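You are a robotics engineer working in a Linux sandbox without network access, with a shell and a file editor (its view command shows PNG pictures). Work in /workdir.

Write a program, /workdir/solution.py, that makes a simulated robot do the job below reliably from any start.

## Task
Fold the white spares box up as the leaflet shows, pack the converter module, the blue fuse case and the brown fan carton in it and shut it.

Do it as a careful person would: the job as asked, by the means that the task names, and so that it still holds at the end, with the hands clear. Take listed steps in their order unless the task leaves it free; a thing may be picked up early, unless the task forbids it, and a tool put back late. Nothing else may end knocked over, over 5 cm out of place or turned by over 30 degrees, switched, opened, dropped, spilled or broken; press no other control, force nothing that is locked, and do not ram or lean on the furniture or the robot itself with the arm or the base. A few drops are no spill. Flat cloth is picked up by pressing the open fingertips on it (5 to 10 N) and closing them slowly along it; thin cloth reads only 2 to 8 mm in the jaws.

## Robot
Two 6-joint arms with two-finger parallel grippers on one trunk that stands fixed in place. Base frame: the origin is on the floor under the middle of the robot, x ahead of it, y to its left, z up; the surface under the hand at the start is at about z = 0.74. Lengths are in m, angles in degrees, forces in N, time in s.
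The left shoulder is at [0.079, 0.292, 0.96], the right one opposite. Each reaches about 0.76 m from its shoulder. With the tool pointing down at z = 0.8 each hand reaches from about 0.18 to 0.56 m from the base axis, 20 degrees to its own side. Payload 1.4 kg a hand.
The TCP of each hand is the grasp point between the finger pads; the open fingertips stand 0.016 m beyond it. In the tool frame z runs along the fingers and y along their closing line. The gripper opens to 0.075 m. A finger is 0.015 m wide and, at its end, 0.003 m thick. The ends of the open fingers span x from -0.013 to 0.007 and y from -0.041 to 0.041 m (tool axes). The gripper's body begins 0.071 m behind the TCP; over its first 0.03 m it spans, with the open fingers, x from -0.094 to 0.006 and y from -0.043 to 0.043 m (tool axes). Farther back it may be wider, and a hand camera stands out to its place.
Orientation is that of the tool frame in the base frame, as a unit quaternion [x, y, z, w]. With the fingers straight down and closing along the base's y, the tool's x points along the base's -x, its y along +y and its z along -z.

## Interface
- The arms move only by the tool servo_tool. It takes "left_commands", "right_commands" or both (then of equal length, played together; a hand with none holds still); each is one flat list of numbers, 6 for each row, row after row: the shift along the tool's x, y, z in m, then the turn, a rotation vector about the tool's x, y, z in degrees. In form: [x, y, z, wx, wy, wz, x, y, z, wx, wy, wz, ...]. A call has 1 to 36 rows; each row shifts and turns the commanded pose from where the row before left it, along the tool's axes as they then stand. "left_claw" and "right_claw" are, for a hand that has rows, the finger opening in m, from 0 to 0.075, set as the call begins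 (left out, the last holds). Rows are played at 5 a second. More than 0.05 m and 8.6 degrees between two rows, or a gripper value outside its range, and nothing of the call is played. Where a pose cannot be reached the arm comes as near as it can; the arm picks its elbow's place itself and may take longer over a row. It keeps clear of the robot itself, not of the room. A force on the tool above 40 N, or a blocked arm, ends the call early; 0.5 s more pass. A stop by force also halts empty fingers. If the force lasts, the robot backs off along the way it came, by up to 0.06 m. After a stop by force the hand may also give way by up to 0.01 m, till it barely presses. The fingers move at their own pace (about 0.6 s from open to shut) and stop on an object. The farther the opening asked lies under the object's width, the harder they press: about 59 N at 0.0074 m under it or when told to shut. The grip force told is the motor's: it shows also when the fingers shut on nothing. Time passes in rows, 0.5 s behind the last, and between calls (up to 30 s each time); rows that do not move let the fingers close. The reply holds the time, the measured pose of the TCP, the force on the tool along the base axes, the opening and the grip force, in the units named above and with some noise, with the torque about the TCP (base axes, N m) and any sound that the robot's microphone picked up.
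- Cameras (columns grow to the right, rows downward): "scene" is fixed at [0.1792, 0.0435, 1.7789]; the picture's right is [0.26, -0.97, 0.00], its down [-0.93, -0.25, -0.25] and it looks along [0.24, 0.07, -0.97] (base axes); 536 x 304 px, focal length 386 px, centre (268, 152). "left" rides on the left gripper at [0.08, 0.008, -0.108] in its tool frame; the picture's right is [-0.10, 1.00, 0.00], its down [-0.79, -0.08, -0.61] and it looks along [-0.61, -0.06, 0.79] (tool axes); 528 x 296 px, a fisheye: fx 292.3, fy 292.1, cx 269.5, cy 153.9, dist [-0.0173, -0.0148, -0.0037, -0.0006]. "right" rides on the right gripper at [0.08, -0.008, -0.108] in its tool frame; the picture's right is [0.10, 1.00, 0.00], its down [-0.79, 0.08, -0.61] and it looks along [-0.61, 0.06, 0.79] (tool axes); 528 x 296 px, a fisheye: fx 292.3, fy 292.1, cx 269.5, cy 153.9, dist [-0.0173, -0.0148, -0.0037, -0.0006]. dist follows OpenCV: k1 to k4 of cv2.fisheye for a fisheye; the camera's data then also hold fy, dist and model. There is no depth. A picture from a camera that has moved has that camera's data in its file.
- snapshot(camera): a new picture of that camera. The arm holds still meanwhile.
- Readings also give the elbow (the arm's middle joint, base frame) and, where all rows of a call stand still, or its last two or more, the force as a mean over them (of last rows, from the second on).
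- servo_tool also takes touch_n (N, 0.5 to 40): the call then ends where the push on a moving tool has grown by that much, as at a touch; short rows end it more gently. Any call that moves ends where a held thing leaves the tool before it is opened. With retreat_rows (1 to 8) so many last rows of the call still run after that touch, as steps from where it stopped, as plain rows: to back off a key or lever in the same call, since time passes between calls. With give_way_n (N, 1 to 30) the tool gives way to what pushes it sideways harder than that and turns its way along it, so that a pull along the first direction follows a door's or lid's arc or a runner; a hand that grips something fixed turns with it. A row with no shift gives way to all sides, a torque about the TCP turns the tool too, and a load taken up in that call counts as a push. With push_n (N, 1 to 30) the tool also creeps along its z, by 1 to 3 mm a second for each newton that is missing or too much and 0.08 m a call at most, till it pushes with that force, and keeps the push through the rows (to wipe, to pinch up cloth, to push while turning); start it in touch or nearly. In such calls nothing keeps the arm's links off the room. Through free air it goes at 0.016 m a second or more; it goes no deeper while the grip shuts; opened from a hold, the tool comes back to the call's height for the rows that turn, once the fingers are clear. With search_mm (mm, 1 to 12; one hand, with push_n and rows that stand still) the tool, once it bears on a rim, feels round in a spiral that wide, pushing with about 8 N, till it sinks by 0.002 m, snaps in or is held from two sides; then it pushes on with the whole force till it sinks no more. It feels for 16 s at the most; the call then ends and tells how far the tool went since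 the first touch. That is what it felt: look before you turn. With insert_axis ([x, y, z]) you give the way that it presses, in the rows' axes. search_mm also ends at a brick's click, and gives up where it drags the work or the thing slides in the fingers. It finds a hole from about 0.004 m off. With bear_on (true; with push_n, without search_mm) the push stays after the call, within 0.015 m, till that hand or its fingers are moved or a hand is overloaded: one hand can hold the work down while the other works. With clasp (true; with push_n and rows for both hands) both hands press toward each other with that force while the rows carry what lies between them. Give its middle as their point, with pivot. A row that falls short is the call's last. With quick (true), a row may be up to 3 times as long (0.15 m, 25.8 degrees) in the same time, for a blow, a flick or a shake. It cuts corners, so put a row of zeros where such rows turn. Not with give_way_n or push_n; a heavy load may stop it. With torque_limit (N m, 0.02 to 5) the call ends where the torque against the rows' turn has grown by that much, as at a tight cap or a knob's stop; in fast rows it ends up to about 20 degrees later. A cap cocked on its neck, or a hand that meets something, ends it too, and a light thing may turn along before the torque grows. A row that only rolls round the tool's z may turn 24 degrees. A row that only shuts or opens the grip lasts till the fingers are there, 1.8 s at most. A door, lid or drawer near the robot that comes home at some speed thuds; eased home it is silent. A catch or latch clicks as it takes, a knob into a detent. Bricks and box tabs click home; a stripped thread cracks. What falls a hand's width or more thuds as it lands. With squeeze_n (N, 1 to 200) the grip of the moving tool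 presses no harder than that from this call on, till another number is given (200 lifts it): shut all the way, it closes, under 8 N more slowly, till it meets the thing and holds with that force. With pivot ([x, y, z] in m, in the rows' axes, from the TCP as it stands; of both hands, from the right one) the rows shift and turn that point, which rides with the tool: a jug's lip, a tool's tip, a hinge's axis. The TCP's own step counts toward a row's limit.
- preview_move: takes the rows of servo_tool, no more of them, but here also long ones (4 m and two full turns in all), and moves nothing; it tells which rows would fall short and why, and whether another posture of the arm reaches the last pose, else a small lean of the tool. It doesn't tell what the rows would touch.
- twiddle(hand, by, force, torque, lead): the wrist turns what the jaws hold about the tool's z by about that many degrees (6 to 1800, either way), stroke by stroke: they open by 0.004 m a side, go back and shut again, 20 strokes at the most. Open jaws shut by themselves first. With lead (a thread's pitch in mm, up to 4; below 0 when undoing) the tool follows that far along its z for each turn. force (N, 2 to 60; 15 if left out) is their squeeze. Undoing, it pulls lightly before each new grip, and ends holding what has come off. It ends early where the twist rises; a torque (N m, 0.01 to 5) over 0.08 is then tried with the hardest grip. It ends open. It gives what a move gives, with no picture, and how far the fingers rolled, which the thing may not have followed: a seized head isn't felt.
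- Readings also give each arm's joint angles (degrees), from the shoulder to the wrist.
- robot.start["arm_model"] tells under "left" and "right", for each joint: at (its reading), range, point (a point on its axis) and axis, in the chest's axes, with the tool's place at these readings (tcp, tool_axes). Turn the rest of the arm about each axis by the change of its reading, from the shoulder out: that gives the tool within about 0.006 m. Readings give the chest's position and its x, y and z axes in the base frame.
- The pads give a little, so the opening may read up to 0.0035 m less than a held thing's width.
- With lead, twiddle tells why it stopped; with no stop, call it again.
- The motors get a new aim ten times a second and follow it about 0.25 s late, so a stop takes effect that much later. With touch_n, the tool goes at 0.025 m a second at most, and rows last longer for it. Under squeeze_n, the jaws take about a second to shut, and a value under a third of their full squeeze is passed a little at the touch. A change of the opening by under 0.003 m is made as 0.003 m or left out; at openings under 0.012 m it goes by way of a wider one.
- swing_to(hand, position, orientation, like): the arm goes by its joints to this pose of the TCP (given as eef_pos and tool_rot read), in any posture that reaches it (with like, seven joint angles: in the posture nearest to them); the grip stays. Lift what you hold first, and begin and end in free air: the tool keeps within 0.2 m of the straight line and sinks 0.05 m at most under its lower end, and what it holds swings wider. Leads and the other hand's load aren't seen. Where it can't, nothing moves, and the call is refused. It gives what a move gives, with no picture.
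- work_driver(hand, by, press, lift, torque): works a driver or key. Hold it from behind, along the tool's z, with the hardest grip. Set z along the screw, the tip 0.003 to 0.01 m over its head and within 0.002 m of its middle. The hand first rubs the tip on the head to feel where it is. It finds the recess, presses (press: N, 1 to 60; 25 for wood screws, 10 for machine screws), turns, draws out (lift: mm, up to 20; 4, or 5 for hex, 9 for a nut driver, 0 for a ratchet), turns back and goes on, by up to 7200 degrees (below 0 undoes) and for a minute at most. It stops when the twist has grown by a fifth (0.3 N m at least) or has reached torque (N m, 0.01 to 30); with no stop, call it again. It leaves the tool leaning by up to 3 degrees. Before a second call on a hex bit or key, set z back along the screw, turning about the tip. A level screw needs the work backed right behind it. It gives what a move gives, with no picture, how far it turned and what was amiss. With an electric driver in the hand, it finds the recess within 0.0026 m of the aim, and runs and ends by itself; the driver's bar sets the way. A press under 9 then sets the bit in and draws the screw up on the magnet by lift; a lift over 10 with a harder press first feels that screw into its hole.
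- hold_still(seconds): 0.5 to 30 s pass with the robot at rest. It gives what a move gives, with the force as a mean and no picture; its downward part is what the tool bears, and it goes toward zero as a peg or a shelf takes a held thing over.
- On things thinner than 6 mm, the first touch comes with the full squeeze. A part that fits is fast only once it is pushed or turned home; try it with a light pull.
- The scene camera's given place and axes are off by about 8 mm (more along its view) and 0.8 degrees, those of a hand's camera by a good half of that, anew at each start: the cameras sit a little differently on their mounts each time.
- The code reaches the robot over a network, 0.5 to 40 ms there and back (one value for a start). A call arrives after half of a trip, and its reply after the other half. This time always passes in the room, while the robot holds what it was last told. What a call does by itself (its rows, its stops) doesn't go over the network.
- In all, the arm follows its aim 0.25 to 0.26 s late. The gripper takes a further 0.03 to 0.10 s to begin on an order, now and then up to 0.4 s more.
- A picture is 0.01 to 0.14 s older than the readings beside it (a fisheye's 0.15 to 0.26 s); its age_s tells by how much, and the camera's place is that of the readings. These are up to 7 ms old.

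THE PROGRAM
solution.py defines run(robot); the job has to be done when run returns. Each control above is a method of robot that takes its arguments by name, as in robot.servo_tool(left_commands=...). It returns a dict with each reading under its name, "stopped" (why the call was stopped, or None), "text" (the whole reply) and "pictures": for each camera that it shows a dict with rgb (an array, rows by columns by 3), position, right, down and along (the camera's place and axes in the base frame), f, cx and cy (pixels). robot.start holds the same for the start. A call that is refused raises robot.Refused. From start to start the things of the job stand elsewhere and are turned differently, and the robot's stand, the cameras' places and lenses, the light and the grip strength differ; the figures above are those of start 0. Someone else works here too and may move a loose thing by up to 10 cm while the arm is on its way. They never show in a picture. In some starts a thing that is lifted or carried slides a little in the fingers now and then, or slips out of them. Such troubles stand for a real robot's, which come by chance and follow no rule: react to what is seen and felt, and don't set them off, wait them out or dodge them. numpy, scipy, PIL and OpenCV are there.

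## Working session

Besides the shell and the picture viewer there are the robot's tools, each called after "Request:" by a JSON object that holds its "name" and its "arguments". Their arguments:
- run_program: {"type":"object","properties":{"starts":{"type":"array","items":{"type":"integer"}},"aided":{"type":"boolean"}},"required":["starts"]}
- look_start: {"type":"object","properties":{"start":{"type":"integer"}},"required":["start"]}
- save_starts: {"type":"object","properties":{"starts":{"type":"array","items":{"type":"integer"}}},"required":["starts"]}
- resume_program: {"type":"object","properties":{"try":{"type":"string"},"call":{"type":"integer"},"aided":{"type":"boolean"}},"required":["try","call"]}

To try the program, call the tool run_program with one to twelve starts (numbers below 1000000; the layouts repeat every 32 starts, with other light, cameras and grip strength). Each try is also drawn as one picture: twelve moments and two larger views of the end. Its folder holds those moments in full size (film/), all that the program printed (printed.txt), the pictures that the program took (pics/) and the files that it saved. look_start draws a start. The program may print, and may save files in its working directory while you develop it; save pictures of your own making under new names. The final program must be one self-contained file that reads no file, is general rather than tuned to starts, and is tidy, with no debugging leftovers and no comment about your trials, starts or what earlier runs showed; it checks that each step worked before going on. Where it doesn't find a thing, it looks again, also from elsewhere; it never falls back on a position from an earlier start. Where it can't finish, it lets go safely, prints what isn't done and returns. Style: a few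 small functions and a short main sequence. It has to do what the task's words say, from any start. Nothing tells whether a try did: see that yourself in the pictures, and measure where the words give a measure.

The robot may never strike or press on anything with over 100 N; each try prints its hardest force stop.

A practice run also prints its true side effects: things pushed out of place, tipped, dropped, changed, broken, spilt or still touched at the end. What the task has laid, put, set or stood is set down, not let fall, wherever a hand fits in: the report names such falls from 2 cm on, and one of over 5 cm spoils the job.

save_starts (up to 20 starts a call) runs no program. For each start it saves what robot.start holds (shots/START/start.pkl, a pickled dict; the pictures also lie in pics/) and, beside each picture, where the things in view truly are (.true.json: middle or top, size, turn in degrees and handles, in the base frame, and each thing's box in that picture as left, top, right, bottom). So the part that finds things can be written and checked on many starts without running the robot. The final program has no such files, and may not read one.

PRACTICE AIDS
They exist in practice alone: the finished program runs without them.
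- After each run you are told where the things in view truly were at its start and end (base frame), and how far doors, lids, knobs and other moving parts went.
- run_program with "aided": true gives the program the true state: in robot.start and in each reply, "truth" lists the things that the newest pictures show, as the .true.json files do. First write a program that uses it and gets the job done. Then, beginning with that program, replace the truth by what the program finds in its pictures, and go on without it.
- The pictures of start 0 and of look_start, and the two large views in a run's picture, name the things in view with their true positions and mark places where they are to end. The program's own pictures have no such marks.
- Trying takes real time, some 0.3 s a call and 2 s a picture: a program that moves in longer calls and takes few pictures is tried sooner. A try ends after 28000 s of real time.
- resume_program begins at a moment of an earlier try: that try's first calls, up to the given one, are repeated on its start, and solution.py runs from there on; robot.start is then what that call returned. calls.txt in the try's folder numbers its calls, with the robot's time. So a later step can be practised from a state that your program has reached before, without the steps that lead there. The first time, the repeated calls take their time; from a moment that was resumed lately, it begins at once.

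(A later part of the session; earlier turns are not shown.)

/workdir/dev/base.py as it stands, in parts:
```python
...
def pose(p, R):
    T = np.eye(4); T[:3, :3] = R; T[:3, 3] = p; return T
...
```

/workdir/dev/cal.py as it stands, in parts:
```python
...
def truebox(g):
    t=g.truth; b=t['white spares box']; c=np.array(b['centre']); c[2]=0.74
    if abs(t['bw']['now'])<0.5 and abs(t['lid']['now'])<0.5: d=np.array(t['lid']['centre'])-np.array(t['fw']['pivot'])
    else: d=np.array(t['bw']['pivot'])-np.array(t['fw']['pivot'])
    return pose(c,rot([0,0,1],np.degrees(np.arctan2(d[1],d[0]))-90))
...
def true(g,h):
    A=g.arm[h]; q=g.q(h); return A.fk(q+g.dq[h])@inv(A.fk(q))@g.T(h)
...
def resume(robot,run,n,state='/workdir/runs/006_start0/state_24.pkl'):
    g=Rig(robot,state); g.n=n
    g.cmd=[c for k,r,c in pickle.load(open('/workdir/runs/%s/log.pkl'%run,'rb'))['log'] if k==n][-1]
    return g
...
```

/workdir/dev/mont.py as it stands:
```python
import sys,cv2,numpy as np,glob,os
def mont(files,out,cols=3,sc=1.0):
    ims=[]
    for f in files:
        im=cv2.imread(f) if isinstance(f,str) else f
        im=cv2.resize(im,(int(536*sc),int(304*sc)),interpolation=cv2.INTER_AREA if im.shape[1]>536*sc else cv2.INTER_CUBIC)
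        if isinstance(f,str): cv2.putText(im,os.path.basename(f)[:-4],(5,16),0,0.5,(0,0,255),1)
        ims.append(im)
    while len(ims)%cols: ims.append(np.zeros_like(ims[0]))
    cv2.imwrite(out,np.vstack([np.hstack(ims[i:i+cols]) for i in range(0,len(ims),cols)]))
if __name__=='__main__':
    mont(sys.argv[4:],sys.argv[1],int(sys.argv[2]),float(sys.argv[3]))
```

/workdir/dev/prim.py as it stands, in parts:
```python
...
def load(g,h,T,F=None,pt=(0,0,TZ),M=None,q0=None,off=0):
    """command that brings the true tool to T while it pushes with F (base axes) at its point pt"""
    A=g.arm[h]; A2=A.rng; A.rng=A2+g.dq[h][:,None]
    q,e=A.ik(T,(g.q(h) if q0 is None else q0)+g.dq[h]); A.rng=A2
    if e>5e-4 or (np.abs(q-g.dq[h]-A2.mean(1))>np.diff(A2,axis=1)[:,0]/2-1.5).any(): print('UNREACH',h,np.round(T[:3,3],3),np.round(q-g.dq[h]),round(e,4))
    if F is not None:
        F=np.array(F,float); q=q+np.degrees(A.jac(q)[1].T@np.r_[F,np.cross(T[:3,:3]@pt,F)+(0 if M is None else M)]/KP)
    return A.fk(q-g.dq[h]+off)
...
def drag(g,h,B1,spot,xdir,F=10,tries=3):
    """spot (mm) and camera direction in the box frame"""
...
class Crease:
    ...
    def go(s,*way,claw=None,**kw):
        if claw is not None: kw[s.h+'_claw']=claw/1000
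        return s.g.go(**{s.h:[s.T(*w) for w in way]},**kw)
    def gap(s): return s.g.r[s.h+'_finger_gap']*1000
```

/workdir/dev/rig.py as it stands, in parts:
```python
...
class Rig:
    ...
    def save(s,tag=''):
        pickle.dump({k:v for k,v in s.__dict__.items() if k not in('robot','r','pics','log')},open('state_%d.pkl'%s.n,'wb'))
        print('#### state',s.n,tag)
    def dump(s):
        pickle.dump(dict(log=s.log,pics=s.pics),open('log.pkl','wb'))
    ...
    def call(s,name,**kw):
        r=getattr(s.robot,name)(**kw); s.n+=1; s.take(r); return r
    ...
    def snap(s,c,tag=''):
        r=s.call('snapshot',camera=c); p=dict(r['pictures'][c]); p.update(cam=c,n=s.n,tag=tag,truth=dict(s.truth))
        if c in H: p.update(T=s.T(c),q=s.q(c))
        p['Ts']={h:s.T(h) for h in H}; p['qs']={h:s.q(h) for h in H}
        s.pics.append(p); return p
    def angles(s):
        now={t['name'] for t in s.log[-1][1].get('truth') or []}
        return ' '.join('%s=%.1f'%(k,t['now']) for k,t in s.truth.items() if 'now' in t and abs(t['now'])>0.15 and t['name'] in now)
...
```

Request:
{"name": "resume_program", "arguments": {"try": "023_start0", "call": 101, "aided": true}}

```text
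start 0: the program ran to its end; ended at 409 s after 44 calls; force stops 1, the hardest at 42 N; side effects: sp box is still touched; picture: runs/024_start0/film.png
truly, at the start (base frame, m): white spares box middle [0.415, 0.133, 0.741], turned -5.0 degrees; converter module middle [0.571, -0.081, 0.749], turned -130.0 degrees; white spares box inside top [0.415, 0.135, 0.743], turned -5.0 degrees; blue fuse case middle [0.406, -0.308, 0.749], turned -120.0 degrees; brown fan carton middle [0.434, -0.145, 0.749], turned 18.0 degrees; white spares box left side middle [0.287, 0.144, 0.741], turned to 0.0 degrees (shut 90.0, open 0.0); white spares box back wall middle [0.424, 0.241, 0.741], turned to -0.0 degrees (shut 90.0, open 0.0); white spares box left back ear middle [0.297, 0.251, 0.741], turned to 0.0 degrees (shut 90.0, open 0.0); white spares box front wall middle [0.406, 0.025, 0.741], turned to -0.0 degrees (shut 90.0, open 0.0); white spares box left front ear middle [0.278, 0.037, 0.741], turned to -0.0 degrees (shut 90.0, open 0.0); white spares box wall top middle [0.403, -0.005, 0.741], turned to -0.0 degrees (shut 90.0, open 0.0); white spares box right side middle [0.543, 0.122, 0.741], turned to 0.0 degrees (shut 90.0, open 0.0); white spares box lid middle [0.433, 0.344, 0.741], turned to 0.0 degrees (shut 90.0, open 0.0); white spares box left lid wing middle [0.317, 0.357, 0.741], turned to 0.0 degrees (shut 90.0, open 0.0); white spares box right back ear middle [0.552, 0.229, 0.741], turned to 0.0 degrees (shut 90.0, open 0.0); white spares box inner wall middle [0.4, -0.034, 0.741], turned to -0.0 degrees (shut 90.0, open 0.0)
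truly, at the end (base frame, m): white spares box middle [0.327, 0.24, 0.741], turned -12.0 degrees; converter module middle [0.571, -0.081, 0.749], turned -130.0 degrees; white spares box inside top [0.327, 0.241, 0.743], turned -12.0 degrees; blue fuse case middle [0.406, -0.308, 0.749], turned -120.0 degrees; brown fan carton middle [0.434, -0.145, 0.749], turned 18.0 degrees; white spares box right side middle [0.431, 0.218, 0.768], turned to 79.5 degrees (shut 90.0, open 0.0); white spares box right front ear middle [0.409, 0.112, 0.768], turned to -0.0 degrees (shut 90.0, open 0.0); white spares box right back ear middle [0.453, 0.323, 0.768], turned to -0.0 degrees (shut 90.0, open 0.0); white spares box front wall middle [0.305, 0.134, 0.742], turned to 0.0 degrees (shut 90.0, open 0.0); white spares box back wall middle [0.349, 0.346, 0.741], turned to 0.0 degrees (shut 90.0, open 0.0); white spares box wall top middle [0.299, 0.104, 0.742], turned to -0.0 degrees (shut 90.0, open 0.0); white spares box inner wall middle [0.293, 0.076, 0.742], turned to -0.0 degrees (shut 90.0, open 0.0); white spares box right lid wing middle [0.486, 0.426, 0.742], turned to 0.1 degrees (shut 90.0, open 0.0); white spares box lid middle [0.37, 0.446, 0.741], turned to -0.0 degrees (shut 90.0, open 0.0); white spares box left side middle [0.202, 0.266, 0.742], turned to 0.2 degrees (shut 90.0, open 0.0); leaflet middle [0.715, 0.228, 0.873], turned -92.0 degrees
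truly, parts that move: white spares box left side turns from 90 (shut) to 0 (open) degrees: 0 at the start, 0 to 0.2 on the way, 0.2 at the end; white spares box back wall turns from 90 (shut) to 0 (open) degrees: -0 at the start, -0.3 to 0.7 on the way, 0 at the end; white spares box left back ear turns from 90 (shut) to 0 (open) degrees: 0 at the start, 0 to 0.3 on the way, 0.3 at the end; white spares box front wall turns from 90 (shut) to 0 (open) degrees: -0 at the start, -0 to 0.7 on the way, 0 at the end; white spares box left front ear turns from 90 (shut) to 0 (open) degrees: -0 at the start, -0 to 0.3 on the way, 0 at the end; white spares box wall top turns from 90 (shut) to 0 (open) degrees: -0 at the start, -0.1 to -0 on the way, -0 at the end; white spares box right side turns from 90 (shut) to 0 (open) degrees: 0 at the start, 0 to 133.9 on the way, 79.5 at the end; white spares box lid turns from 90 (shut) to 0 (open) degrees: 0 at the start, -0.9 to 0 on the way, -0 at the end
105 top 93.2 93.2 M 0.3 hold 0 rest 49.1
109 top 93.1 93.1 M 0.26 hold 0 rest 50.3
114 top 94.6 94.5 M 0.16 hold 30 rest 54.6
122 top 94.4 94.4 M 0.18 hold 120 rest 54.4
126 top 94.2 94.2 M 0.17 hold 0 rest 54.5
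130 top 114.3 114.3 M 1.53 hold 0 rest 59.2
134 top 129.5 129.5 M 3.03 hold 0 rest 67.5
139 top 129.5 133.9 M 3.04 hold 30 rest 79.6
UNREACH left [0.415 0.218 0.751] [ 27.  59. 158. -88. 105. -85.] 0.0844
STOP stopped in row 6 (left hand): the force on the tool passed its limit at 42 N (the readings []
143 top 116.9 116.9 M 1.12 hold 0 rest 79.5
79.5
#### state 144
```

```bash
cd /workdir; cat > dev/show.py <<'EOF'
import sys; sys.path.insert(0,'/workdir/dev')
from prim import *
run,h,a,b=sys.argv[1],sys.argv[2],int(sys.argv[3]),int(sys.argv[4]); keys=sys.argv[5:]
import glob
L=pickle.load(open(glob.glob('runs/%s*/log.pkl'%run)[0],'rb'))['log']
for n,r,c in L:
    if a<=n<=b and 'clock' in r:
        T=pose(r[h+'_eef_pos'],Rot.from_quat(r[h+'_tool_rot']).as_matrix()); t={SHORT.get(x['name'],x['name']):x for x in r.get('truth') or []}
        print(n,np.round(T[:3,3]*1000),'e',np.round((T[:3,3]-c[h][:3,3])*1000),'F',r[h+'_force'],'M',r[h+'_ft_torque'],'g%.1f/%.0f'%(r[h+'_finger_gap']*1000,r[h+'_grasp_force']),np.round(np.array(r[h+'_joint angles'])[[0,1,3,4,5,6]]).astype(int),*['%s=%s'%(k,t[k]['now']) for k in keys if k in t])
EOF
python3 dev/show.py 024 left 126 139 sR;  python3 dev/show.py 023 left 52 72 sR
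```

```text
126 [460. 189. 762.] e [-2. -0. -1.] F [-2.6, -0.2, -0.4] M [-0.01, -0.01, 0.02] g59.5/0 [ 22  45  94  39  91 -79] sR=54.5
127 [432. 194. 760.] e [15. -2. 15.] F [2.2, -1.1, 6.0] M [0.0, 0.16, 0.07] g2.2/45 [ 22  40 104  34  90 -79] sR=89.4
128 [419. 196. 764.] e [ 32. -10.  26.] F [4.5, -3.3, 10.2] M [0.34, 1.5, 0.36] g2.6/38 [ 26  28 138 -15  98 -77] sR=114.3
129 [428. 196. 761.] e [3. 1. 8.] F [-1.4, 2.0, 3.2] M [-0.14, 0.07, -0.02] g2.2/36 [ 22  39 105  34  90 -79] sR=89.3
130 [458. 190. 764.] e [-1. -1.  1.] F [-0.2, -1.2, 0.0] M [0.0, 0.0, 0.05] g60.5/0 [ 22  44  95  39  91 -80] sR=59.2
131 [427. 197. 760.] e [14. -3. 15.] F [-0.6, -0.6, 6.9] M [0.03, 0.12, 0.06] g7.7/1 [ 22  39 106  33  90 -80] sR=82.2
132 [407. 200. 763.] e [ 31. -14.  35.] F [0.1, -6.2, 19.2] M [0.57, 2.98, 0.9] g5.8/40 [ 30  37 154 -59 105 -78] sR=129.5
133 [429. 199. 762.] e [ 9. -1.  8.] F [-1.0, 1.2, 3.8] M [-0.15, 0.02, -0.06] g2.2/31 [ 22  39 106  33  91 -80] sR=90.3
134 [455. 195. 765.] e [-0. -0.  1.] F [-2.2, 0.3, 0.9] M [0.02, -0.05, 0.0] g60.5/0 [ 21  43  97  38  91 -81] sR=67.5
135 [430. 200. 760.] e [15. -4. 15.] F [2.3, -2.2, 5.7] M [0.06, 0.12, 0.07] g13.4/0 [ 22  39 106  32  90 -81] sR=78.2
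136 [408. 204. 762.] e [ 31. -14.  35.] F [-1.4, -7.5, 21.1] M [0.88, 2.94, 1.34] g5.8/39 [ 28  37 154 -59 103 -80] sR=129.5
137 [407. 205. 762.] e [ 29. -13.  35.] F [-1.0, -5.5, 16.0] M [0.49, 1.51, 0.69] g2.9/32 [ 28  37 155 -61 103 -80] sR=133.9
138 [434. 203. 763.] e [12. -1. 10.] F [-2.6, 0.0, 3.7] M [0.1, -0.05, -0.1] g2.2/33 [ 22  38 106  32  91 -82] sR=91.4
139 [458. 200. 764.] e [1. 1. 0.] F [-1.6, 0.1, -0.4] M [0.03, -0.03, 0.04] g59.8/0 [ 21  43  97  38  91 -82] sR=79.6
53 [509. 180. 775.] e [2. 2. 4.] F [-3.2, 2.0, 1.3] M [0.03, -0.03, -0.04] g69.4/0 [ 20  55  70  54  91 -76] sR=0.1
54 [508. 178. 759.] e [3. 1. 6.] F [-1.4, 0.0, 1.5] M [0.0, 0.05, 0.01] g69.4/0 [ 20  57  71  51  90 -76] sR=0.1
55 [506. 179. 759.] e [2. 1. 6.] F [-1.7, 0.7, 1.7] M [0.01, 0.04, 0.01] g61.4/0 [ 20  57  71  52  90 -76] sR=0.1
56 [506. 177. 756.] e [15.  3. 46.] F [-1.0, 1.3, 14.0] M [0.09, 0.53, -0.01] g61.4/0 [ 21  57  71  51  90 -76] sR=0.1
57 [506. 178. 756.] e [15.  4. 46.] F [0.9, -0.8, 16.0] M [0.11, 0.55, 0.05] g58.9/9 [ 20  57  71  51  90 -76] sR=0.3
58 [504. 177. 762.] e [32. -3. 46.] F [2.7, -1.4, 15.8] M [0.09, 0.69, -0.13] g58.9/8 [ 21  50  85  38  91 -75] sR=9.0
59 [498. 177. 765.] e [42. -7. 47.] F [-0.3, 0.5, 15.6] M [0.08, 0.3, 0.02] g44.2/0 [ 22  44  96  26  93 -75] sR=0.8
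60 [490. 177. 766.] e [ 60. -13.  51.] F [1.4, -1.5, 16.3] M [0.03, 0.28, 0.0] g33.9/0 [ 23  39 107  13  95 -74] sR=0.8
61 [495. 177. 771.] e [30. -7. 26.] F [1.2, -0.5, 5.9] M [0.0, 0.09, -0.02] g41.6/0 [ 23  39 108  11  96 -74] sR=0.8
62 [498. 180. 777.] e [ 6. -1.  9.] F [-1.0, 0.5, 1.5] M [0.02, 0.05, -0.03] g74.6/0 [ 23  39 105  15  97 -75] sR=0.8
63 [505. 178. 776.] e [-1. -1.  3.] F [1.7, -1.0, 0.3] M [0.04, -0.08, -0.01] g74.6/0 [ 21  53  76  49  91 -76] sR=0.8
64 [504. 178. 773.] e [-0.  0.  3.] F [-4.0, 1.8, 0.1] M [-0.03, -0.03, 0.03] g69.8/0 [ 21  55  72  53  91 -76] sR=0.8
65 [503. 177. 759.] e [1. 0. 5.] F [-0.9, 0.6, 1.9] M [0.05, -0.02, 0.01] g69.8/0 [ 21  56  73  51  90 -76] sR=0.8
66 [503. 177. 759.] e [1. 0. 6.] F [1.0, -0.7, 2.3] M [0.02, 0.11, -0.02] g62.1/2 [ 21  56  73  51  90 -76] sR=1.0
67 [502. 176. 756.] e [14.  2. 45.] F [0.7, -0.2, 15.7] M [0.04, 0.51, -0.01] g62.1/2 [ 21  57  73  50  90 -76] sR=1.0
68 [503. 176. 756.] e [15.  3. 45.] F [0.7, -0.4, 15.4] M [0.11, 0.55, 0.03] g59.2/7 [ 21  56  73  50  90 -76] sR=1.8
69 [496. 174. 767.] e [ 47. -10.  49.] F [1.8, -1.1, 16.3] M [0.07, 0.67, 0.03] g56.0/8 [ 23  43  99  22  94 -75] sR=17.7
70 [480. 176. 768.] e [ 65. -20.  54.] F [0.3, -1.9, 13.3] M [0.02, 0.12, 0.03] g32.3/0 [ 25  36 119  -4  98 -74] sR=9.7
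71 [464. 177. 763.] e [ 79. -31.  67.] F [1.4, -2.0, 14.4] M [0.04, -0.05, 0.02] g13.4/0 [ 28  37 135 -34 104 -74] sR=9.7
72 [470. 178. 770.] e [ 37. -15.  38.] F [0.5, -0.6, 6.6] M [-0.06, -0.02, 0.01] g21.1/0 [ 28  36 136 -37 104 -75] sR=9.7
```

```bash
cd /workdir
cat > solution.py <<'EOF'
import sys; sys.path.insert(0,'/workdir/dev')
from prim import *
def run(robot):
    g=Rig(robot,'/workdir/runs/023_start0/state_101.pkl')
    try: main(g)
    finally: g.dump()
def main(g):
    g.B=truebox(g)
    c=Crease(g,'left',[101.5,0,0],[1,0,0],[0,1,0]); a=lambda: g.truth['sR']['now']
    c.go((-2,3,3,0,8),claw=0,squeeze_n=40,still=4)
    c.go((-2,3,3,0,0),claw=14,still=2); c.go((-7,22,14,0,0),still=1); g.B=truebox(g)
    c.go((-1.5,22,3,0,0),claw=0,still=4)
    for b in (5,15,25,35,45,55):
        r=np.radians(b); c.go((-20.5*np.sin(r)-1.5*np.cos(r),1.5+20.5*np.cos(r)-1.5*np.sin(r),3,b,6),still=1)
        print(b,a(),np.round(g.F('left'),1),g.r['left_ft_torque'],c.gap(),g.truth['white spares box']['tilt'],g.angles())
    for t in (2,3,5,10,10):
        g.call('hold_still',seconds=t); print(t,a(),g.r['left_ft_torque'])
    g.snap('left')
    c.go((-1.5,22,3,0,0)); c.go((-3,22,60,0,0),claw=60,still=3,squeeze_n=200); print(a()); g.save()
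EOF
```

```text
(no output)
```

Request:
{"name": "resume_program", "arguments": {"try": "023_start0", "call": 101, "aided": true}}

```text
start 0: the program ran to its end; ended at 190 s after 18 calls; force stops 1, the hardest at 40 N; side effects: sp box right side is still touched; picture: runs/025_start0/film.png
truly, at the start (base frame, m): white spares box middle [0.415, 0.133, 0.741], turned -5.0 degrees; converter module middle [0.571, -0.081, 0.749], turned -130.0 degrees; white spares box inside top [0.415, 0.135, 0.743], turned -5.0 degrees; blue fuse case middle [0.406, -0.308, 0.749], turned -120.0 degrees; brown fan carton middle [0.434, -0.145, 0.749], turned 18.0 degrees; white spares box left side middle [0.287, 0.144, 0.741], turned to 0.0 degrees (shut 90.0, open 0.0); white spares box back wall middle [0.424, 0.241, 0.741], turned to -0.0 degrees (shut 90.0, open 0.0); white spares box left back ear middle [0.297, 0.251, 0.741], turned to 0.0 degrees (shut 90.0, open 0.0); white spares box front wall middle [0.406, 0.025, 0.741], turned to -0.0 degrees (shut 90.0, open 0.0); white spares box left front ear middle [0.278, 0.037, 0.741], turned to -0.0 degrees (shut 90.0, open 0.0); white spares box wall top middle [0.403, -0.005, 0.741], turned to -0.0 degrees (shut 90.0, open 0.0); white spares box right side middle [0.543, 0.122, 0.741], turned to 0.0 degrees (shut 90.0, open 0.0); white spares box lid middle [0.433, 0.344, 0.741], turned to 0.0 degrees (shut 90.0, open 0.0); white spares box left lid wing middle [0.317, 0.357, 0.741], turned to 0.0 degrees (shut 90.0, open 0.0); white spares box right back ear middle [0.552, 0.229, 0.741], turned to 0.0 degrees (shut 90.0, open 0.0); white spares box inner wall middle [0.4, -0.034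, 0.741], turned to -0.0 degrees (shut 90.0, open 0.0)
truly, at the end (base frame, m): white spares box middle [0.335, 0.213, 0.742], turned -6.0 degrees; converter module middle [0.571, -0.081, 0.749], turned -130.0 degrees; white spares box inside top [0.335, 0.215, 0.743], turned -6.0 degrees; blue fuse case middle [0.406, -0.308, 0.749], turned -120.0 degrees; brown fan carton middle [0.434, -0.145, 0.749], turned 18.0 degrees; white spares box right side middle [0.441, 0.202, 0.768], turned to 78.6 degrees (shut 90.0, open 0.0); white spares box right front ear middle [0.43, 0.095, 0.767], turned to -1.1 degrees (shut 90.0, open 0.0); white spares box right back ear middle [0.453, 0.309, 0.767], turned to -1.1 degrees (shut 90.0, open 0.0); white spares box front wall middle [0.324, 0.106, 0.742], turned to 0.0 degrees (shut 90.0, open 0.0); white spares box back wall middle [0.346, 0.321, 0.742], turned to -0.0 degrees (shut 90.0, open 0.0); white spares box wall top middle [0.321, 0.076, 0.742], turned to -0.0 degrees (shut 90.0, open 0.0); white spares box inner wall middle [0.318, 0.047, 0.742], turned to -0.0 degrees (shut 90.0, open 0.0); white spares box right lid wing middle [0.474, 0.415, 0.742], turned to 0.1 degrees (shut 90.0, open 0.0); leaflet middle [0.715, 0.228, 0.873], turned -92.0 degrees; white spares box lid middle [0.357, 0.423, 0.741], turned to 0.0 degrees (shut 90.0, open 0.0); white spares box left side middle [0.207, 0.227, 0.742], turned to 0.0 degrees (shut 90.0, open 0.0)
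truly, parts that move: white spares box left side turns from 90 (shut) to 0 (open) degrees: 0 at the start, 0 to 0.1 on the way, 0 at the end; white spares box back wall turns from 90 (shut) to 0 (open) degrees: -0 at the start, -0 to 0.1 on the way, -0 at the end; white spares box left back ear turns from 90 (shut) to 0 (open) degrees: 0 at the start, 0 to 0 on the way, 0 at the end; white spares box front wall turns from 90 (shut) to 0 (open) degrees: -0 at the start, -0 to 0.3 on the way, 0 at the end; white spares box left front ear turns from 90 (shut) to 0 (open) degrees: -0 at the start, -0 to 0.3 on the way, 0.1 at the end; white spares box wall top turns from 90 (shut) to 0 (open) degrees: -0 at the start, -0 to -0 on the way, -0 at the end; white spares box right side turns from 90 (shut) to 0 (open) degrees: 0 at the start, 0 to 136.1 on the way, 78.6 at the end; white spares box lid turns from 90 (shut) to 0 (open) degrees: 0 at the start, -0.1 to 0.1 on the way, 0 at the end
5 89.5 [ 1.3 -0.7 -0.2] [0.07, 0.13, -0.01] 2.2 1 fw=0.2 efL=0.3 sR=89.5 ebR=0.3
15 96.9 [ 3.3 -0.1  1.4] [0.15, 0.36, 0.03] 2.2 1 fw=0.2 efL=0.3 sR=96.9 ebR=0.3
25 105.7 [ 2.7 -1.7  4.6] [0.2, 0.74, 0.13] 2.6 0 fw=0.2 efL=0.2 sR=105.7 ebR=0.3
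35 114.4 [-1.2 -3.1 12.6] [0.34, 1.72, 0.42] 2.6 0 fw=0.2 efL=0.2 sR=114.4 ebR=0.3
45 123.3 [-1.9 -2.8 20.1] [0.33, 2.7, 0.59] 3.8 0 fw=0.2 efL=0.2 sR=123.3 ebR=0.3
55 131.5 [-7.8 -0.8 20. ] [0.0, 2.61, 0.27] 7.0 0 efL=0.2 sR=131.5 ebR=0.2
2 131.9 [0.15, 2.52, 0.54]
3 132.4 [0.2, 2.42, 0.61]
5 133.0 [0.25, 2.25, 0.59]
10 134.7 [-0.06, 1.81, 0.09]
10 136.1 [0.07, 1.82, 0.25]
STOP stopped in row 2 (left hand): the force on the tool passed its limit at 40 N (the readings []
78.6
#### state 119
```

```bash
cd /workdir; cat >> dev/prim.py <<'EOF'
def ratchet(c,key,r,tops=(20,45,50,50,50),sq=15,F=25,b0=-4):
    g=c.g; a=lambda: g.truth[key]['now']
    for i,top in enumerate(tops):
        w=8+r*np.cos(np.radians(a())); w0=min(75,w+8)
        c.go((-8+w-w0+4,12,w0,b0),claw=w0,squeeze_n=200); c.go((-8+w-w0+4,3,w0,b0,3),step=.005); c.go((-8,3,w,b0,3),claw=w,still=1)
        c.go((-8,3,w,b0,F)); c.go((-8,3,w,b0,F),claw=0,squeeze_n=sq,still=4); a1=a(); w=c.gap()
        if w<25: print('pinched',a1); return
        c.go((-6,3,w-3,top/2,F),(-4,3,w-6,top,F),turn=6,still=1); o=(a(),round(c.gap()))
        c.go((-4,3,c.gap()+8,top,8),claw=min(75,c.gap()+8),still=1,squeeze_n=200); c.go((-10,3,75,top,3),claw=75,still=1); c.go((-15,12,75,0)); g.B=truebox(g)
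        print(g.n,'squeezed',a1,round(w),'top',o,'rest',a())
def swing(c,b,r=20.5,F=6):
    t=np.radians(b); return (-r*np.sin(t)-1.5*np.cos(t),1.5+r*np.cos(t)-1.5*np.sin(t),3,b,F)
EOF
cat > solution.py <<'EOF'
import sys; sys.path.insert(0,'/workdir/dev')
from prim import *
def run(robot):
    g=Rig(robot,'/workdir/runs/025_start0/state_119.pkl')
    try: main(g)
    finally: g.dump()
def main(g):
    T=true(g,'left'); T[2,3]+=.09; g.go(left=load(g,'left',T)); g.B=truebox(g)
    c=Crease(g,'left',[20,287.5,0],[0,1,0],[-1,0,0]); a=lambda: g.truth['fl']['now']
    c.go((-8,90,75,0),claw=75); g.snap('left'); g.snap('scene'); g.B=truebox(g); c.go((-8,40,75,0))
    ratchet(c,'fl',46.7)
    c.go((-2,3,3,0,8),claw=0,squeeze_n=40,still=4)
    c.go((-2,3,3,0,0),claw=14,still=2); c.go((-7,22,14,0,0),still=1); g.B=truebox(g)
    c.go((-1.5,22,3,0,0),claw=0,still=4); g.save()
    for b in (5,15,25,35,45,55,65):
        c.go(swing(c,b),still=1)
        print(b,np.round(g.F('left'),1),g.r['left_ft_torque'],c.gap(),g.angles())
    g.call('hold_still',seconds=30); print(a(),g.r['left_ft_torque'])
    g.snap('left')
    c.go(swing(c,30,F=0),swing(c,0,F=0)); c.go((-30,22,60,0,0),claw=60,still=3,squeeze_n=200); print(a()); g.save()
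EOF
```

```text
(no output)
```

Request:
{"name": "resume_program", "arguments": {"try": "025_start0", "call": 119, "aided": true}}

```text
start 0: the program ran to its end; ended at 253 s after 25 calls; force stops 1, the hardest at 40 N; side effects: none; picture: runs/026_start0/film.png
truly, at the start (base frame, m): white spares box middle [0.415, 0.133, 0.741], turned -5.0 degrees; converter module middle [0.571, -0.081, 0.749], turned -130.0 degrees; white spares box inside top [0.415, 0.135, 0.743], turned -5.0 degrees; blue fuse case middle [0.406, -0.308, 0.749], turned -120.0 degrees; brown fan carton middle [0.434, -0.145, 0.749], turned 18.0 degrees; white spares box left side middle [0.287, 0.144, 0.741], turned to 0.0 degrees (shut 90.0, open 0.0); white spares box back wall middle [0.424, 0.241, 0.741], turned to -0.0 degrees (shut 90.0, open 0.0); white spares box left back ear middle [0.297, 0.251, 0.741], turned to 0.0 degrees (shut 90.0, open 0.0); white spares box front wall middle [0.406, 0.025, 0.741], turned to -0.0 degrees (shut 90.0, open 0.0); white spares box left front ear middle [0.278, 0.037, 0.741], turned to -0.0 degrees (shut 90.0, open 0.0); white spares box wall top middle [0.403, -0.005, 0.741], turned to -0.0 degrees (shut 90.0, open 0.0); white spares box right side middle [0.543, 0.122, 0.741], turned to 0.0 degrees (shut 90.0, open 0.0); white spares box lid middle [0.433, 0.344, 0.741], turned to 0.0 degrees (shut 90.0, open 0.0); white spares box left lid wing middle [0.317, 0.357, 0.741], turned to 0.0 degrees (shut 90.0, open 0.0); white spares box right back ear middle [0.552, 0.229, 0.741], turned to 0.0 degrees (shut 90.0, open 0.0); white spares box inner wall middle [0.4, -0.034, 0.741], turned to -0.0 degrees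 (shut 90.0, open 0.0)
truly, at the end (base frame, m): white spares box middle [0.334, 0.198, 0.742], turned -6.0 degrees; converter module middle [0.571, -0.081, 0.749], turned -130.0 degrees; white spares box inside top [0.334, 0.2, 0.743], turned -6.0 degrees; blue fuse case middle [0.406, -0.308, 0.749], turned -120.0 degrees; brown fan carton middle [0.434, -0.145, 0.749], turned 18.0 degrees; white spares box lid flap middle [0.367, 0.506, 0.742], turned to 0.0 degrees (shut 90.0, open 0.0); white spares box lid middle [0.356, 0.408, 0.741], turned to 0.0 degrees (shut 90.0, open 0.0); white spares box right lid wing middle [0.474, 0.399, 0.742], turned to 0.1 degrees (shut 90.0, open 0.0); white spares box left lid wing middle [0.24, 0.424, 0.742], turned to 0.2 degrees (shut 90.0, open 0.0); white spares box back wall middle [0.345, 0.306, 0.742], turned to -0.0 degrees (shut 90.0, open 0.0); white spares box right back ear middle [0.452, 0.293, 0.767], turned to -1.1 degrees (shut 90.0, open 0.0); white spares box left back ear middle [0.218, 0.319, 0.742], turned to 0.1 degrees (shut 90.0, open 0.0); white spares box right side middle [0.44, 0.187, 0.768], turned to 78.6 degrees (shut 90.0, open 0.0); white spares box left side middle [0.206, 0.212, 0.742], turned to 0.0 degrees (shut 90.0, open 0.0); white spares box front wall middle [0.322, 0.09, 0.742], turned to 0.0 degrees (shut 90.0, open 0.0); white spares box right front ear middle [0.429, 0.08, 0.767], turned to -1.1 degrees (shut 90.0, open 0.0)
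truly, parts that move: white spares box left side turns from 90 (shut) to 0 (open) degrees: 0 at the start, 0 to 0.1 on the way, 0 at the end; white spares box back wall turns from 90 (shut) to 0 (open) degrees: -0 at the start, -0 to 0.1 on the way, -0 at the end; white spares box left back ear turns from 90 (shut) to 0 (open) degrees: 0 at the start, 0 to 0.1 on the way, 0.1 at the end; white spares box front wall turns from 90 (shut) to 0 (open) degrees: -0 at the start, -0 to 0.3 on the way, 0 at the end; white spares box left front ear turns from 90 (shut) to 0 (open) degrees: -0 at the start, -0 to 0.3 on the way, 0.1 at the end; white spares box wall top turns from 90 (shut) to 0 (open) degrees: -0 at the start, -0 to -0 on the way, -0 at the end; white spares box right side turns from 90 (shut) to 0 (open) degrees: 0 at the start, 0 to 136.1 on the way, 78.6 at the end; white spares box lid turns from 90 (shut) to 0 (open) degrees: 0 at the start, -0.1 to 0.1 on the way, 0 at the end
pinched -0.1
#### state 133 
5 [ 3.2  0.5 -1.4] [0.02, 0.04, 0.01] 0.0 sR=78.6 wL=0.2 ebR=-1.1 efR=-1.1
15 [-0.2 -0.1 -0.1] [-0.01, 0.01, 0.02] 0.0 sR=78.6 wL=0.2 ebR=-1.1 efR=-1.1
25 [0.8 0.  1. ] [-0.01, 0.03, 0.0] 0.0 sR=78.6 wL=0.2 ebR=-1.1 efR=-1.1
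35 [-1.   0.9  1.2] [0.04, 0.05, -0.04] 0.0 sR=78.6 wL=0.2 ebR=-1.1 efR=-1.1
45 [0.  0.3 3.3] [-0.02, 0.04, 0.0] 0.0 sR=78.6 wL=0.2 ebR=-1.1 efR=-1.1
55 [-0.7 -0.5  6.3] [0.05, 0.01, 0.01] 0.0 sR=78.6 wL=0.2 ebR=-1.1 efR=-1.1
65 [-1.3  0.1  6.1] [0.03, -0.05, -0.05] 0.0 sR=78.6 wL=0.2 ebR=-1.1 efR=-1.1
0.0 [0.06, 0.03, 0.03]
0.0
#### state 144
```

```bash
cd /workdir; python3 dev/show.py 026 left 124 131 fl; ls runs/026_start0/pics; python3 dev/mont.py v/m.png 2 1.5 runs/026_start0/pics/*.png
```

```text
124 [399. 527. 798.] e [ 2.  1. -1.] F [0.4, 0.0, 1.8] M [-0.01, 0.02, 0.0] g74.9/0 [-30  44  86  48  91 -39] fl=0.0
125 [396. 516. 766.] e [ 0. -1. -2.] F [-3.8, -1.8, 0.5] M [0.03, 0.01, -0.02] g63.0/0 [-30  48  86  46  88 -39] fl=0.0
126 [397. 516. 760.] e [ 2. -0.  8.] F [-1.3, -0.5, 5.1] M [0.07, 0.0, -0.01] g63.0/0 [-30  49  86  45  88 -39] fl=-0.1
127 [399. 517. 760.] e [3. 1. 7.] F [-1.7, -0.4, 6.3] M [0.09, -0.02, -0.04] g54.7/0 [-30  49  86  45  88 -39] fl=-0.1
128 [398. 518. 756.] e [ 9.  3. 52.] F [-0.7, -5.0, 22.6] M [0.46, 0.0, 0.0] g54.4/0 [-29  50  86  44  89 -39] fl=-0.3
129 [402. 531. 755.] e [13. 16. 51.] F [-0.4, -0.1, 23.6] M [-0.14, 0.13, 0.0] g0.0/44 [-30  50  86  42  91 -39] fl=-0.1
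130 [400. 515. 759.] e [11. 26. 15.] F [1.0, 3.8, 6.3] M [0.0, 0.06, -0.03] g0.0/44 [-27  46  93  36  94 -37] fl=-0.0
131 [395. 502. 760.] e [ 2.  7. -2.] F [-0.6, 2.0, -0.4] M [0.05, 0.0, -0.02] g13.8/0 [-26  45  94  38  92 -36] fl=0.0
154_left.json
154_left.png
155_scene.json
155_scene.png
177_left.json
177_left.png
```

View /workdir/v/m.png

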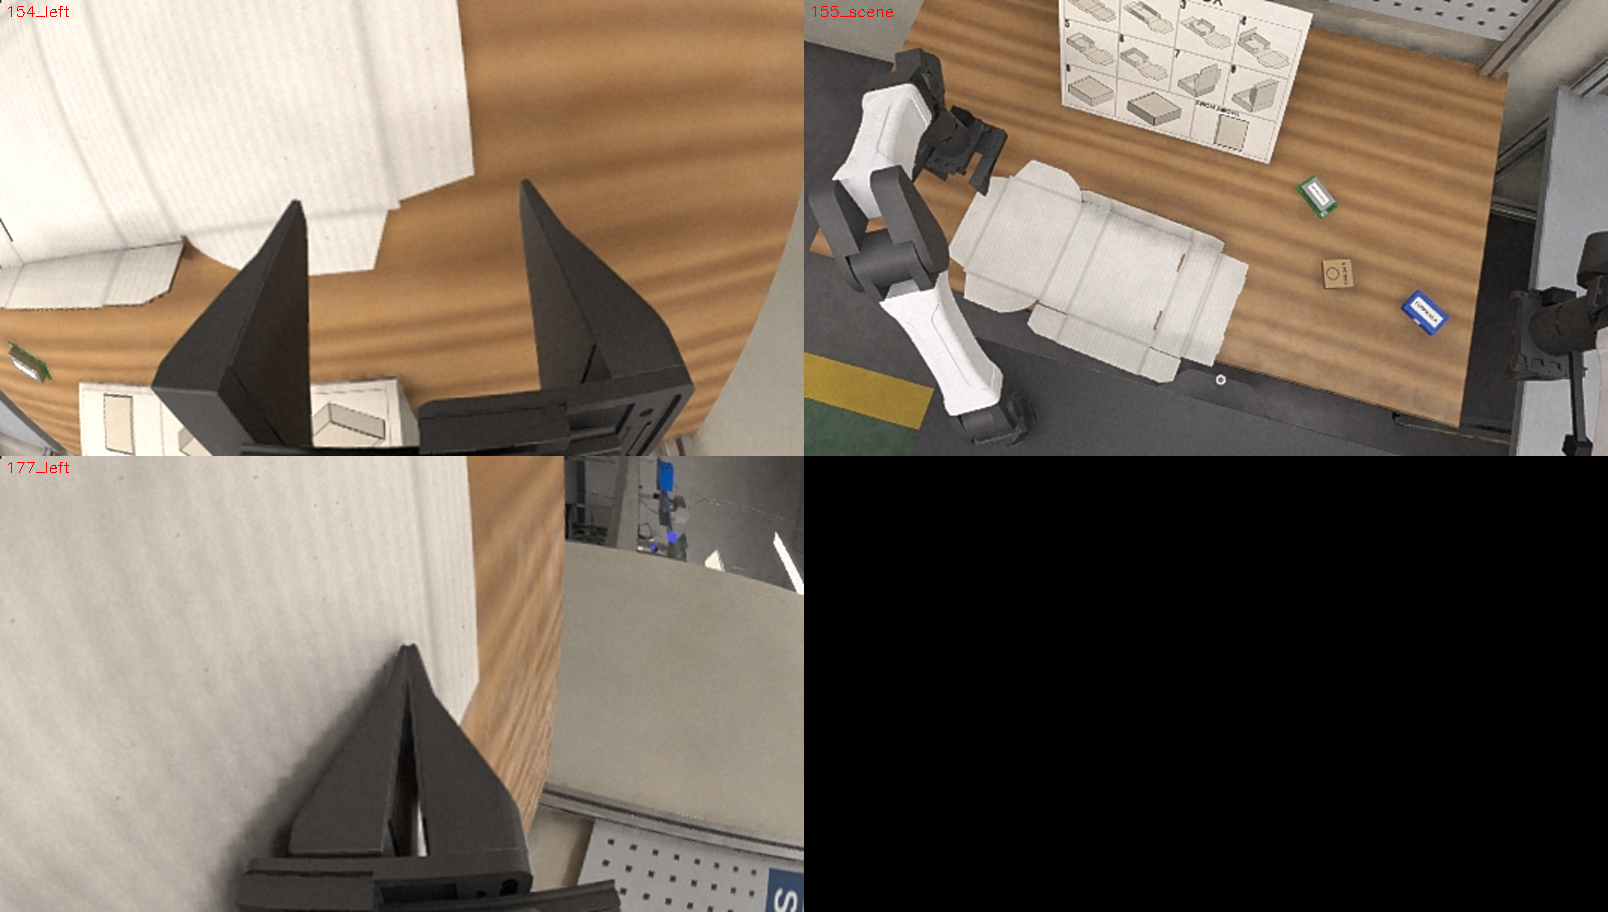

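```bash
cd /workdir; cat > solution.py <<'EOF'
import sys; sys.path.insert(0,'/workdir/dev')
from prim import *
def run(robot):
    g=resume(robot,'026_start0',124)
    try: main(g)
    finally: g.dump()
def main(g):
    c=Crease(g,'left',[20,287.5,0],[0,1,0],[-1,0,0]); a=lambda: g.truth['fl']['now']
    for b0,F in ((-4,25),(-2,25),(0,25),(-2,15)):
        g.B=truebox(g); w=60; w0=70; y0=g.truth['lid']['pivot'][1]
        c.go((-18,12,w0,b0),claw=w0,squeeze_n=200); c.go((-18,3,w0,b0,3),step=.005); c.go((-15,3,w,b0,3),claw=w,still=1)
        c.go((-15,3,w,b0,F)); o=[]
        for sq in (6,9,12,15,18,22):
            c.go((-15,3,w,b0,F),claw=0,squeeze_n=sq,still=3)
            o.append('%d:%.1f g%.1f M%.2f F%.0f d%.0f|'%(sq,g.r['left_grasp_force'],c.gap(),g.r['left_ft_torque'][0],g.F('left')[2],(g.truth['lid']['pivot'][1]-y0)*1000))
            if c.gap()<45: break
        print(b0,F,*o)
        c.go((-15,3,w,b0,0)); c.go((-18,12,w0,b0),claw=w0,squeeze_n=200,still=2)
EOF
```

```text
(no output)
```

Request:
{"name": "resume_program", "arguments": {"try": "026_start0", "call": 124, "aided": true}}

```text
start 0: the program ran to its end; ended at 266 s after 43 calls; force stops 0; side effects: none; picture: runs/027_start0/film.png
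truly, at the start (base frame, m): white spares box middle [0.415, 0.133, 0.741], turned -5.0 degrees; converter module middle [0.571, -0.081, 0.749], turned -130.0 degrees; white spares box inside top [0.415, 0.135, 0.743], turned -5.0 degrees; blue fuse case middle [0.406, -0.308, 0.749], turned -120.0 degrees; brown fan carton middle [0.434, -0.145, 0.749], turned 18.0 degrees; white spares box left side middle [0.287, 0.144, 0.741], turned to 0.0 degrees (shut 90.0, open 0.0); white spares box back wall middle [0.424, 0.241, 0.741], turned to -0.0 degrees (shut 90.0, open 0.0); white spares box left back ear middle [0.297, 0.251, 0.741], turned to 0.0 degrees (shut 90.0, open 0.0); white spares box front wall middle [0.406, 0.025, 0.741], turned to -0.0 degrees (shut 90.0, open 0.0); white spares box left front ear middle [0.278, 0.037, 0.741], turned to -0.0 degrees (shut 90.0, open 0.0); white spares box wall top middle [0.403, -0.005, 0.741], turned to -0.0 degrees (shut 90.0, open 0.0); white spares box right side middle [0.543, 0.122, 0.741], turned to 0.0 degrees (shut 90.0, open 0.0); white spares box lid middle [0.433, 0.344, 0.741], turned to 0.0 degrees (shut 90.0, open 0.0); white spares box left lid wing middle [0.317, 0.357, 0.741], turned to 0.0 degrees (shut 90.0, open 0.0); white spares box right back ear middle [0.552, 0.229, 0.741], turned to 0.0 degrees (shut 90.0, open 0.0); white spares box inner wall middle [0.4, -0.034, 0.741], turned to -0.0 degrees (shut 90.0, open 0.0)
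truly, at the end (base frame, m): white spares box middle [0.32, 0.147, 0.741], turned -8.0 degrees; converter module middle [0.571, -0.081, 0.749], turned -130.0 degrees; white spares box inside top [0.32, 0.148, 0.743], turned -8.0 degrees; blue fuse case middle [0.406, -0.308, 0.749], turned -120.0 degrees; brown fan carton middle [0.434, -0.145, 0.749], turned 18.0 degrees; white spares box lid flap middle [0.363, 0.453, 0.742], turned to 0.3 degrees (shut 90.0, open 0.0); white spares box lid middle [0.35, 0.356, 0.741], turned to -0.0 degrees (shut 90.0, open 0.0); white spares box right lid wing middle [0.466, 0.343, 0.742], turned to 0.2 degrees (shut 90.0, open 0.0); white spares box left lid wing middle [0.234, 0.376, 0.742], turned to 0.2 degrees (shut 90.0, open 0.0); white spares box back wall middle [0.335, 0.254, 0.741], turned to 0.0 degrees (shut 90.0, open 0.0); white spares box right back ear middle [0.441, 0.238, 0.767], turned to -1.1 degrees (shut 90.0, open 0.0); white spares box left back ear middle [0.208, 0.271, 0.742], turned to 0.2 degrees (shut 90.0, open 0.0); white spares box right side middle [0.425, 0.132, 0.768], turned to 78.6 degrees (shut 90.0, open 0.0); white spares box left side middle [0.193, 0.165, 0.742], turned to 0.0 degrees (shut 90.0, open 0.0); leaflet middle [0.715, 0.228, 0.873], turned -92.0 degrees; white spares box inner wall middle [0.296, -0.019, 0.742], turned to -0.0 degrees (shut 90.0, open 0.0)
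truly, parts that move: white spares box left side turns from 90 (shut) to 0 (open) degrees: 0 at the start, 0 to 0 on the way, 0 at the end; white spares box back wall turns from 90 (shut) to 0 (open) degrees: -0 at the start, -0.1 to -0 on the way, 0 at the end; white spares box left back ear turns from 90 (shut) to 0 (open) degrees: 0 at the start, 0 to 0.2 on the way, 0.2 at the end; white spares box front wall turns from 90 (shut) to 0 (open) degrees: -0 at the start, -0 to -0 on the way, 0 at the end; white spares box left front ear turns from 90 (shut) to 0 (open) degrees: -0 at the start, -0 to -0 on the way, -0 at the end; white spares box wall top turns from 90 (shut) to 0 (open) degrees: -0 at the start, -0 to -0 on the way, -0 at the end; white spares box right side turns from 90 (shut) to 0 (open) degrees: 0 at the start, 0 to 78.6 on the way, 78.6 at the end; white spares box lid turns from 90 (shut) to 0 (open) degrees: 0 at the start, 0 to 0.1 on the way, -0 at the end
-4 25 6:22.1 g42.9 M-0.66 F23 d-2|
-2 25 6:7.4 g55.0 M-0.77 F23 d-2| 9:6.6 g55.0 M-0.75 F23 d-2| 12:10.6 g54.7 M-0.71 F23 d-2| 15:11.4 g54.7 M-0.75 F23 d-2| 18:16.8 g54.7 M-0.75 F23 d-2| 22:19.0 g53.8 M-0.71 F23 d-2|
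0 25 6:6.7 g60.2 M-0.83 F23 d-1| 9:6.1 g60.2 M-0.85 F23 d-1| 12:10.8 g59.8 M-0.84 F23 d-1| 15:10.4 g59.8 M-0.86 F23 d-1| 18:17.0 g59.8 M-0.80 F23 d-1| 22:18.1 g53.4 M-0.65 F23 d-2|
-2 15 6:8.1 g57.9 M-0.53 F14 d0| 9:8.3 g57.9 M-0.49 F14 d0| 12:8.2 g57.9 M-0.50 F14 d0| 15:12.2 g53.8 M-0.42 F13 d0| 18:8.6 g45.4 M-0.34 F14 d-1| 22:17.4 g41.3 M-0.44 F14 d-1|
```

```bash
cd /workdir
cat >> dev/prim.py <<'EOF'
def ratchet(c,key,r,tops=(20,45,50,50,50),sq=14,F=25,b0=-2.5):
    g=c.g; a=lambda: g.truth[key]['now']
    for i,top in enumerate(tops):
        e=r*np.cos(np.radians(a())); w=e+10; d=min(20,(75-e)*.62)
        c.go((-d,12,75,b0),claw=75,squeeze_n=200); c.go((-d,3,75,b0,3),step=.005); c.go((-d/2-5,3,w,b0,3),claw=w,still=1)
        c.go((-d/2-5,3,w,b0,F)); c.go((-d/2-5,3,w,b0,F),claw=w-3.5,still=1); f0=g.r[c.h+'_grasp_force']
        c.go((-d/2-5,3,w,b0,F),claw=0,squeeze_n=sq,still=2); a1=a(); w=c.gap()
        if w<25: print('pinched',a1); return
        c.go((-8,3,w,top/2,F),(-6,3,w-3,top,F),turn=6,still=1); o=(a(),round(c.gap()),g.r[c.h+'_grasp_force'])
        c.go((-6,3,c.gap()+8,top,8),claw=min(75,c.gap()+8),still=1,squeeze_n=200); c.go((-10,3,75,top,3),claw=75,still=1); c.go((-15,12,75,0)); g.B=truebox(g)
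        print(g.n,'squeezed',a1,f0,round(w),'top',o,'rest',a())
EOF
cat > solution.py <<'EOF'
import sys; sys.path.insert(0,'/workdir/dev')
from prim import *
def run(robot):
    g=resume(robot,'026_start0',124)
    try: main(g)
    finally: g.dump()
def main(g):
    g.B=truebox(g)
    c=Crease(g,'left',[20,287.5,0],[0,1,0],[-1,0,0]); a=lambda: g.truth['fl']['now']
    ratchet(c,'fl',46.7)
    c.go((-2,3,3,0,8),claw=0,squeeze_n=40,still=4)
    c.go((-2,3,3,0,0),claw=14,still=2); c.go((-7,22,14,0,0),still=1); g.B=truebox(g)
    c.go((-1.5,22,3,0,0),claw=0,still=4); g.save()
    for b in (5,15,25,35,45,55,65):
        c.go(swing(c,b),still=1)
        print(b,np.round(g.F('left'),1),g.r['left_ft_torque'],c.gap(),g.angles())
    g.call('hold_still',seconds=30); print(a(),g.r['left_ft_torque'])
    g.snap('left')
    c.go(swing(c,30,F=0),swing(c,0,F=0)); c.go((-30,22,60,0,0),claw=60,still=3,squeeze_n=200); print(a()); g.save()
EOF
```

```text
(no output)
```

Request:
{"name": "resume_program", "arguments": {"try": "026_start0", "call": 124, "aided": true}}

```text
start 0: the program ran to its end; ended at 305 s after 51 calls; force stops 0; side effects: none; picture: runs/028_start0/film.png
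truly, at the start (base frame, m): white spares box middle [0.415, 0.133, 0.741], turned -5.0 degrees; converter module middle [0.571, -0.081, 0.749], turned -130.0 degrees; white spares box inside top [0.415, 0.135, 0.743], turned -5.0 degrees; blue fuse case middle [0.406, -0.308, 0.749], turned -120.0 degrees; brown fan carton middle [0.434, -0.145, 0.749], turned 18.0 degrees; white spares box left side middle [0.287, 0.144, 0.741], turned to 0.0 degrees (shut 90.0, open 0.0); white spares box back wall middle [0.424, 0.241, 0.741], turned to -0.0 degrees (shut 90.0, open 0.0); white spares box left back ear middle [0.297, 0.251, 0.741], turned to 0.0 degrees (shut 90.0, open 0.0); white spares box front wall middle [0.406, 0.025, 0.741], turned to -0.0 degrees (shut 90.0, open 0.0); white spares box left front ear middle [0.278, 0.037, 0.741], turned to -0.0 degrees (shut 90.0, open 0.0); white spares box wall top middle [0.403, -0.005, 0.741], turned to -0.0 degrees (shut 90.0, open 0.0); white spares box right side middle [0.543, 0.122, 0.741], turned to 0.0 degrees (shut 90.0, open 0.0); white spares box lid middle [0.433, 0.344, 0.741], turned to 0.0 degrees (shut 90.0, open 0.0); white spares box left lid wing middle [0.317, 0.357, 0.741], turned to 0.0 degrees (shut 90.0, open 0.0); white spares box right back ear middle [0.552, 0.229, 0.741], turned to 0.0 degrees (shut 90.0, open 0.0); white spares box inner wall middle [0.4, -0.034, 0.741], turned to -0.0 degrees (shut 90.0, open 0.0)
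truly, at the end (base frame, m): white spares box middle [0.318, 0.173, 0.742], turned -6.0 degrees; converter module middle [0.571, -0.081, 0.749], turned -130.0 degrees; white spares box inside top [0.318, 0.175, 0.743], turned -6.0 degrees; blue fuse case middle [0.406, -0.308, 0.749], turned -120.0 degrees; brown fan carton middle [0.434, -0.145, 0.749], turned 18.0 degrees; white spares box lid flap middle [0.349, 0.461, 0.764], turned to 84.4 degrees (shut 90.0, open 0.0); white spares box lid middle [0.341, 0.383, 0.741], turned to 0.2 degrees (shut 90.0, open 0.0); white spares box right lid wing middle [0.458, 0.374, 0.742], turned to 0.3 degrees (shut 90.0, open 0.0); white spares box left lid wing middle [0.224, 0.399, 0.742], turned to 0.2 degrees (shut 90.0, open 0.0); white spares box back wall middle [0.33, 0.281, 0.742], turned to -0.3 degrees (shut 90.0, open 0.0); white spares box right back ear middle [0.436, 0.268, 0.768], turned to -1.0 degrees (shut 90.0, open 0.0); white spares box left back ear middle [0.202, 0.294, 0.742], turned to 0.1 degrees (shut 90.0, open 0.0); white spares box right side middle [0.424, 0.161, 0.768], turned to 78.5 degrees (shut 90.0, open 0.0); white spares box left side middle [0.19, 0.187, 0.742], turned to 0.0 degrees (shut 90.0, open 0.0); leaflet middle [0.715, 0.228, 0.873], turned -92.0 degrees; white spares box front wall middle [0.306, 0.065, 0.742], turned to 0.3 degrees (shut 90.0, open 0.0)
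truly, parts that move: white spares box left side turns from 90 (shut) to 0 (open) degrees: 0 at the start, 0 to 0 on the way, 0 at the end; white spares box back wall turns from 90 (shut) to 0 (open) degrees: -0 at the start, -0.3 to 1.7 on the way, -0.3 at the end; white spares box left back ear turns from 90 (shut) to 0 (open) degrees: 0 at the start, 0 to 0.1 on the way, 0.1 at the end; white spares box front wall turns from 90 (shut) to 0 (open) degrees: -0 at the start, -0 to 0.3 on the way, 0.3 at the end; white spares box left front ear turns from 90 (shut) to 0 (open) degrees: -0 at the start, -0 to -0 on the way, -0 at the end; white spares box wall top turns from 90 (shut) to 0 (open) degrees: -0 at the start, -0 to -0 on the way, -0 at the end; white spares box right side turns from 90 (shut) to 0 (open) degrees: 0 at the start, 0 to 78.6 on the way, 78.5 at the end; white spares box lid turns from 90 (shut) to 0 (open) degrees: 0 at the start, 0 to 2.9 on the way, 0.2 at the end
134 squeezed 0.9 17.4 56 top (26.3, 54, 10.2) rest 7.3
144 squeezed 7.4 14.8 55 top (53.6, 41, 10.9) rest 26.2
154 squeezed 28.2 11.9 50 top (100.4, 31, 1.4) rest 48.5
pinched 86.5
#### state 164 
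5 [ 0.9  0.4 -0.8] [-0.11, 0.0, -0.01] 2.2 sR=78.6 lid=0.6 wL=0.2 ebR=-1.1 fl=90.6 wR=0.2
15 [ 1.6  1.8 -0.7] [-0.1, -0.08, 0.01] 2.2 sR=78.6 lid=0.3 wL=0.2 ebR=-1.1 fl=100.1 wR=0.2
25 [1.6 0.4 1.9] [-0.1, 0.13, 0.02] 2.2 sR=78.6 wL=0.2 ebR=-1.1 fl=110.4 wR=0.3 efR=-1.1
35 [0.1 1.1 1.8] [-0.13, 0.07, -0.08] 2.2 sR=78.6 wL=0.2 ebR=-1.1 fl=119.2 wR=0.3 efR=-1.1
45 [1.8 0.3 7.1] [-0.69, 0.38, 0.25] 2.6 sR=78.6 wL=0.2 ebR=-1.1 fl=127.0 wR=0.3 efR=-1.1
55 [-0.8  2.3 12.7] [-1.76, 0.36, 0.4] 2.9 sR=78.6 lid=0.3 wL=0.2 ebR=-1.1 fl=133.5 wR=0.3 efR=-1.1
65 [-5.9  1.1 18.2] [-2.31, -0.53, -0.86] 7.0 sR=78.6 wL=0.2 ebR=-1.1 fl=138.8 wR=0.3 efR=-1.1
141.6 [-1.66, 0.28, 0.2]
84.4
#### state 175
```

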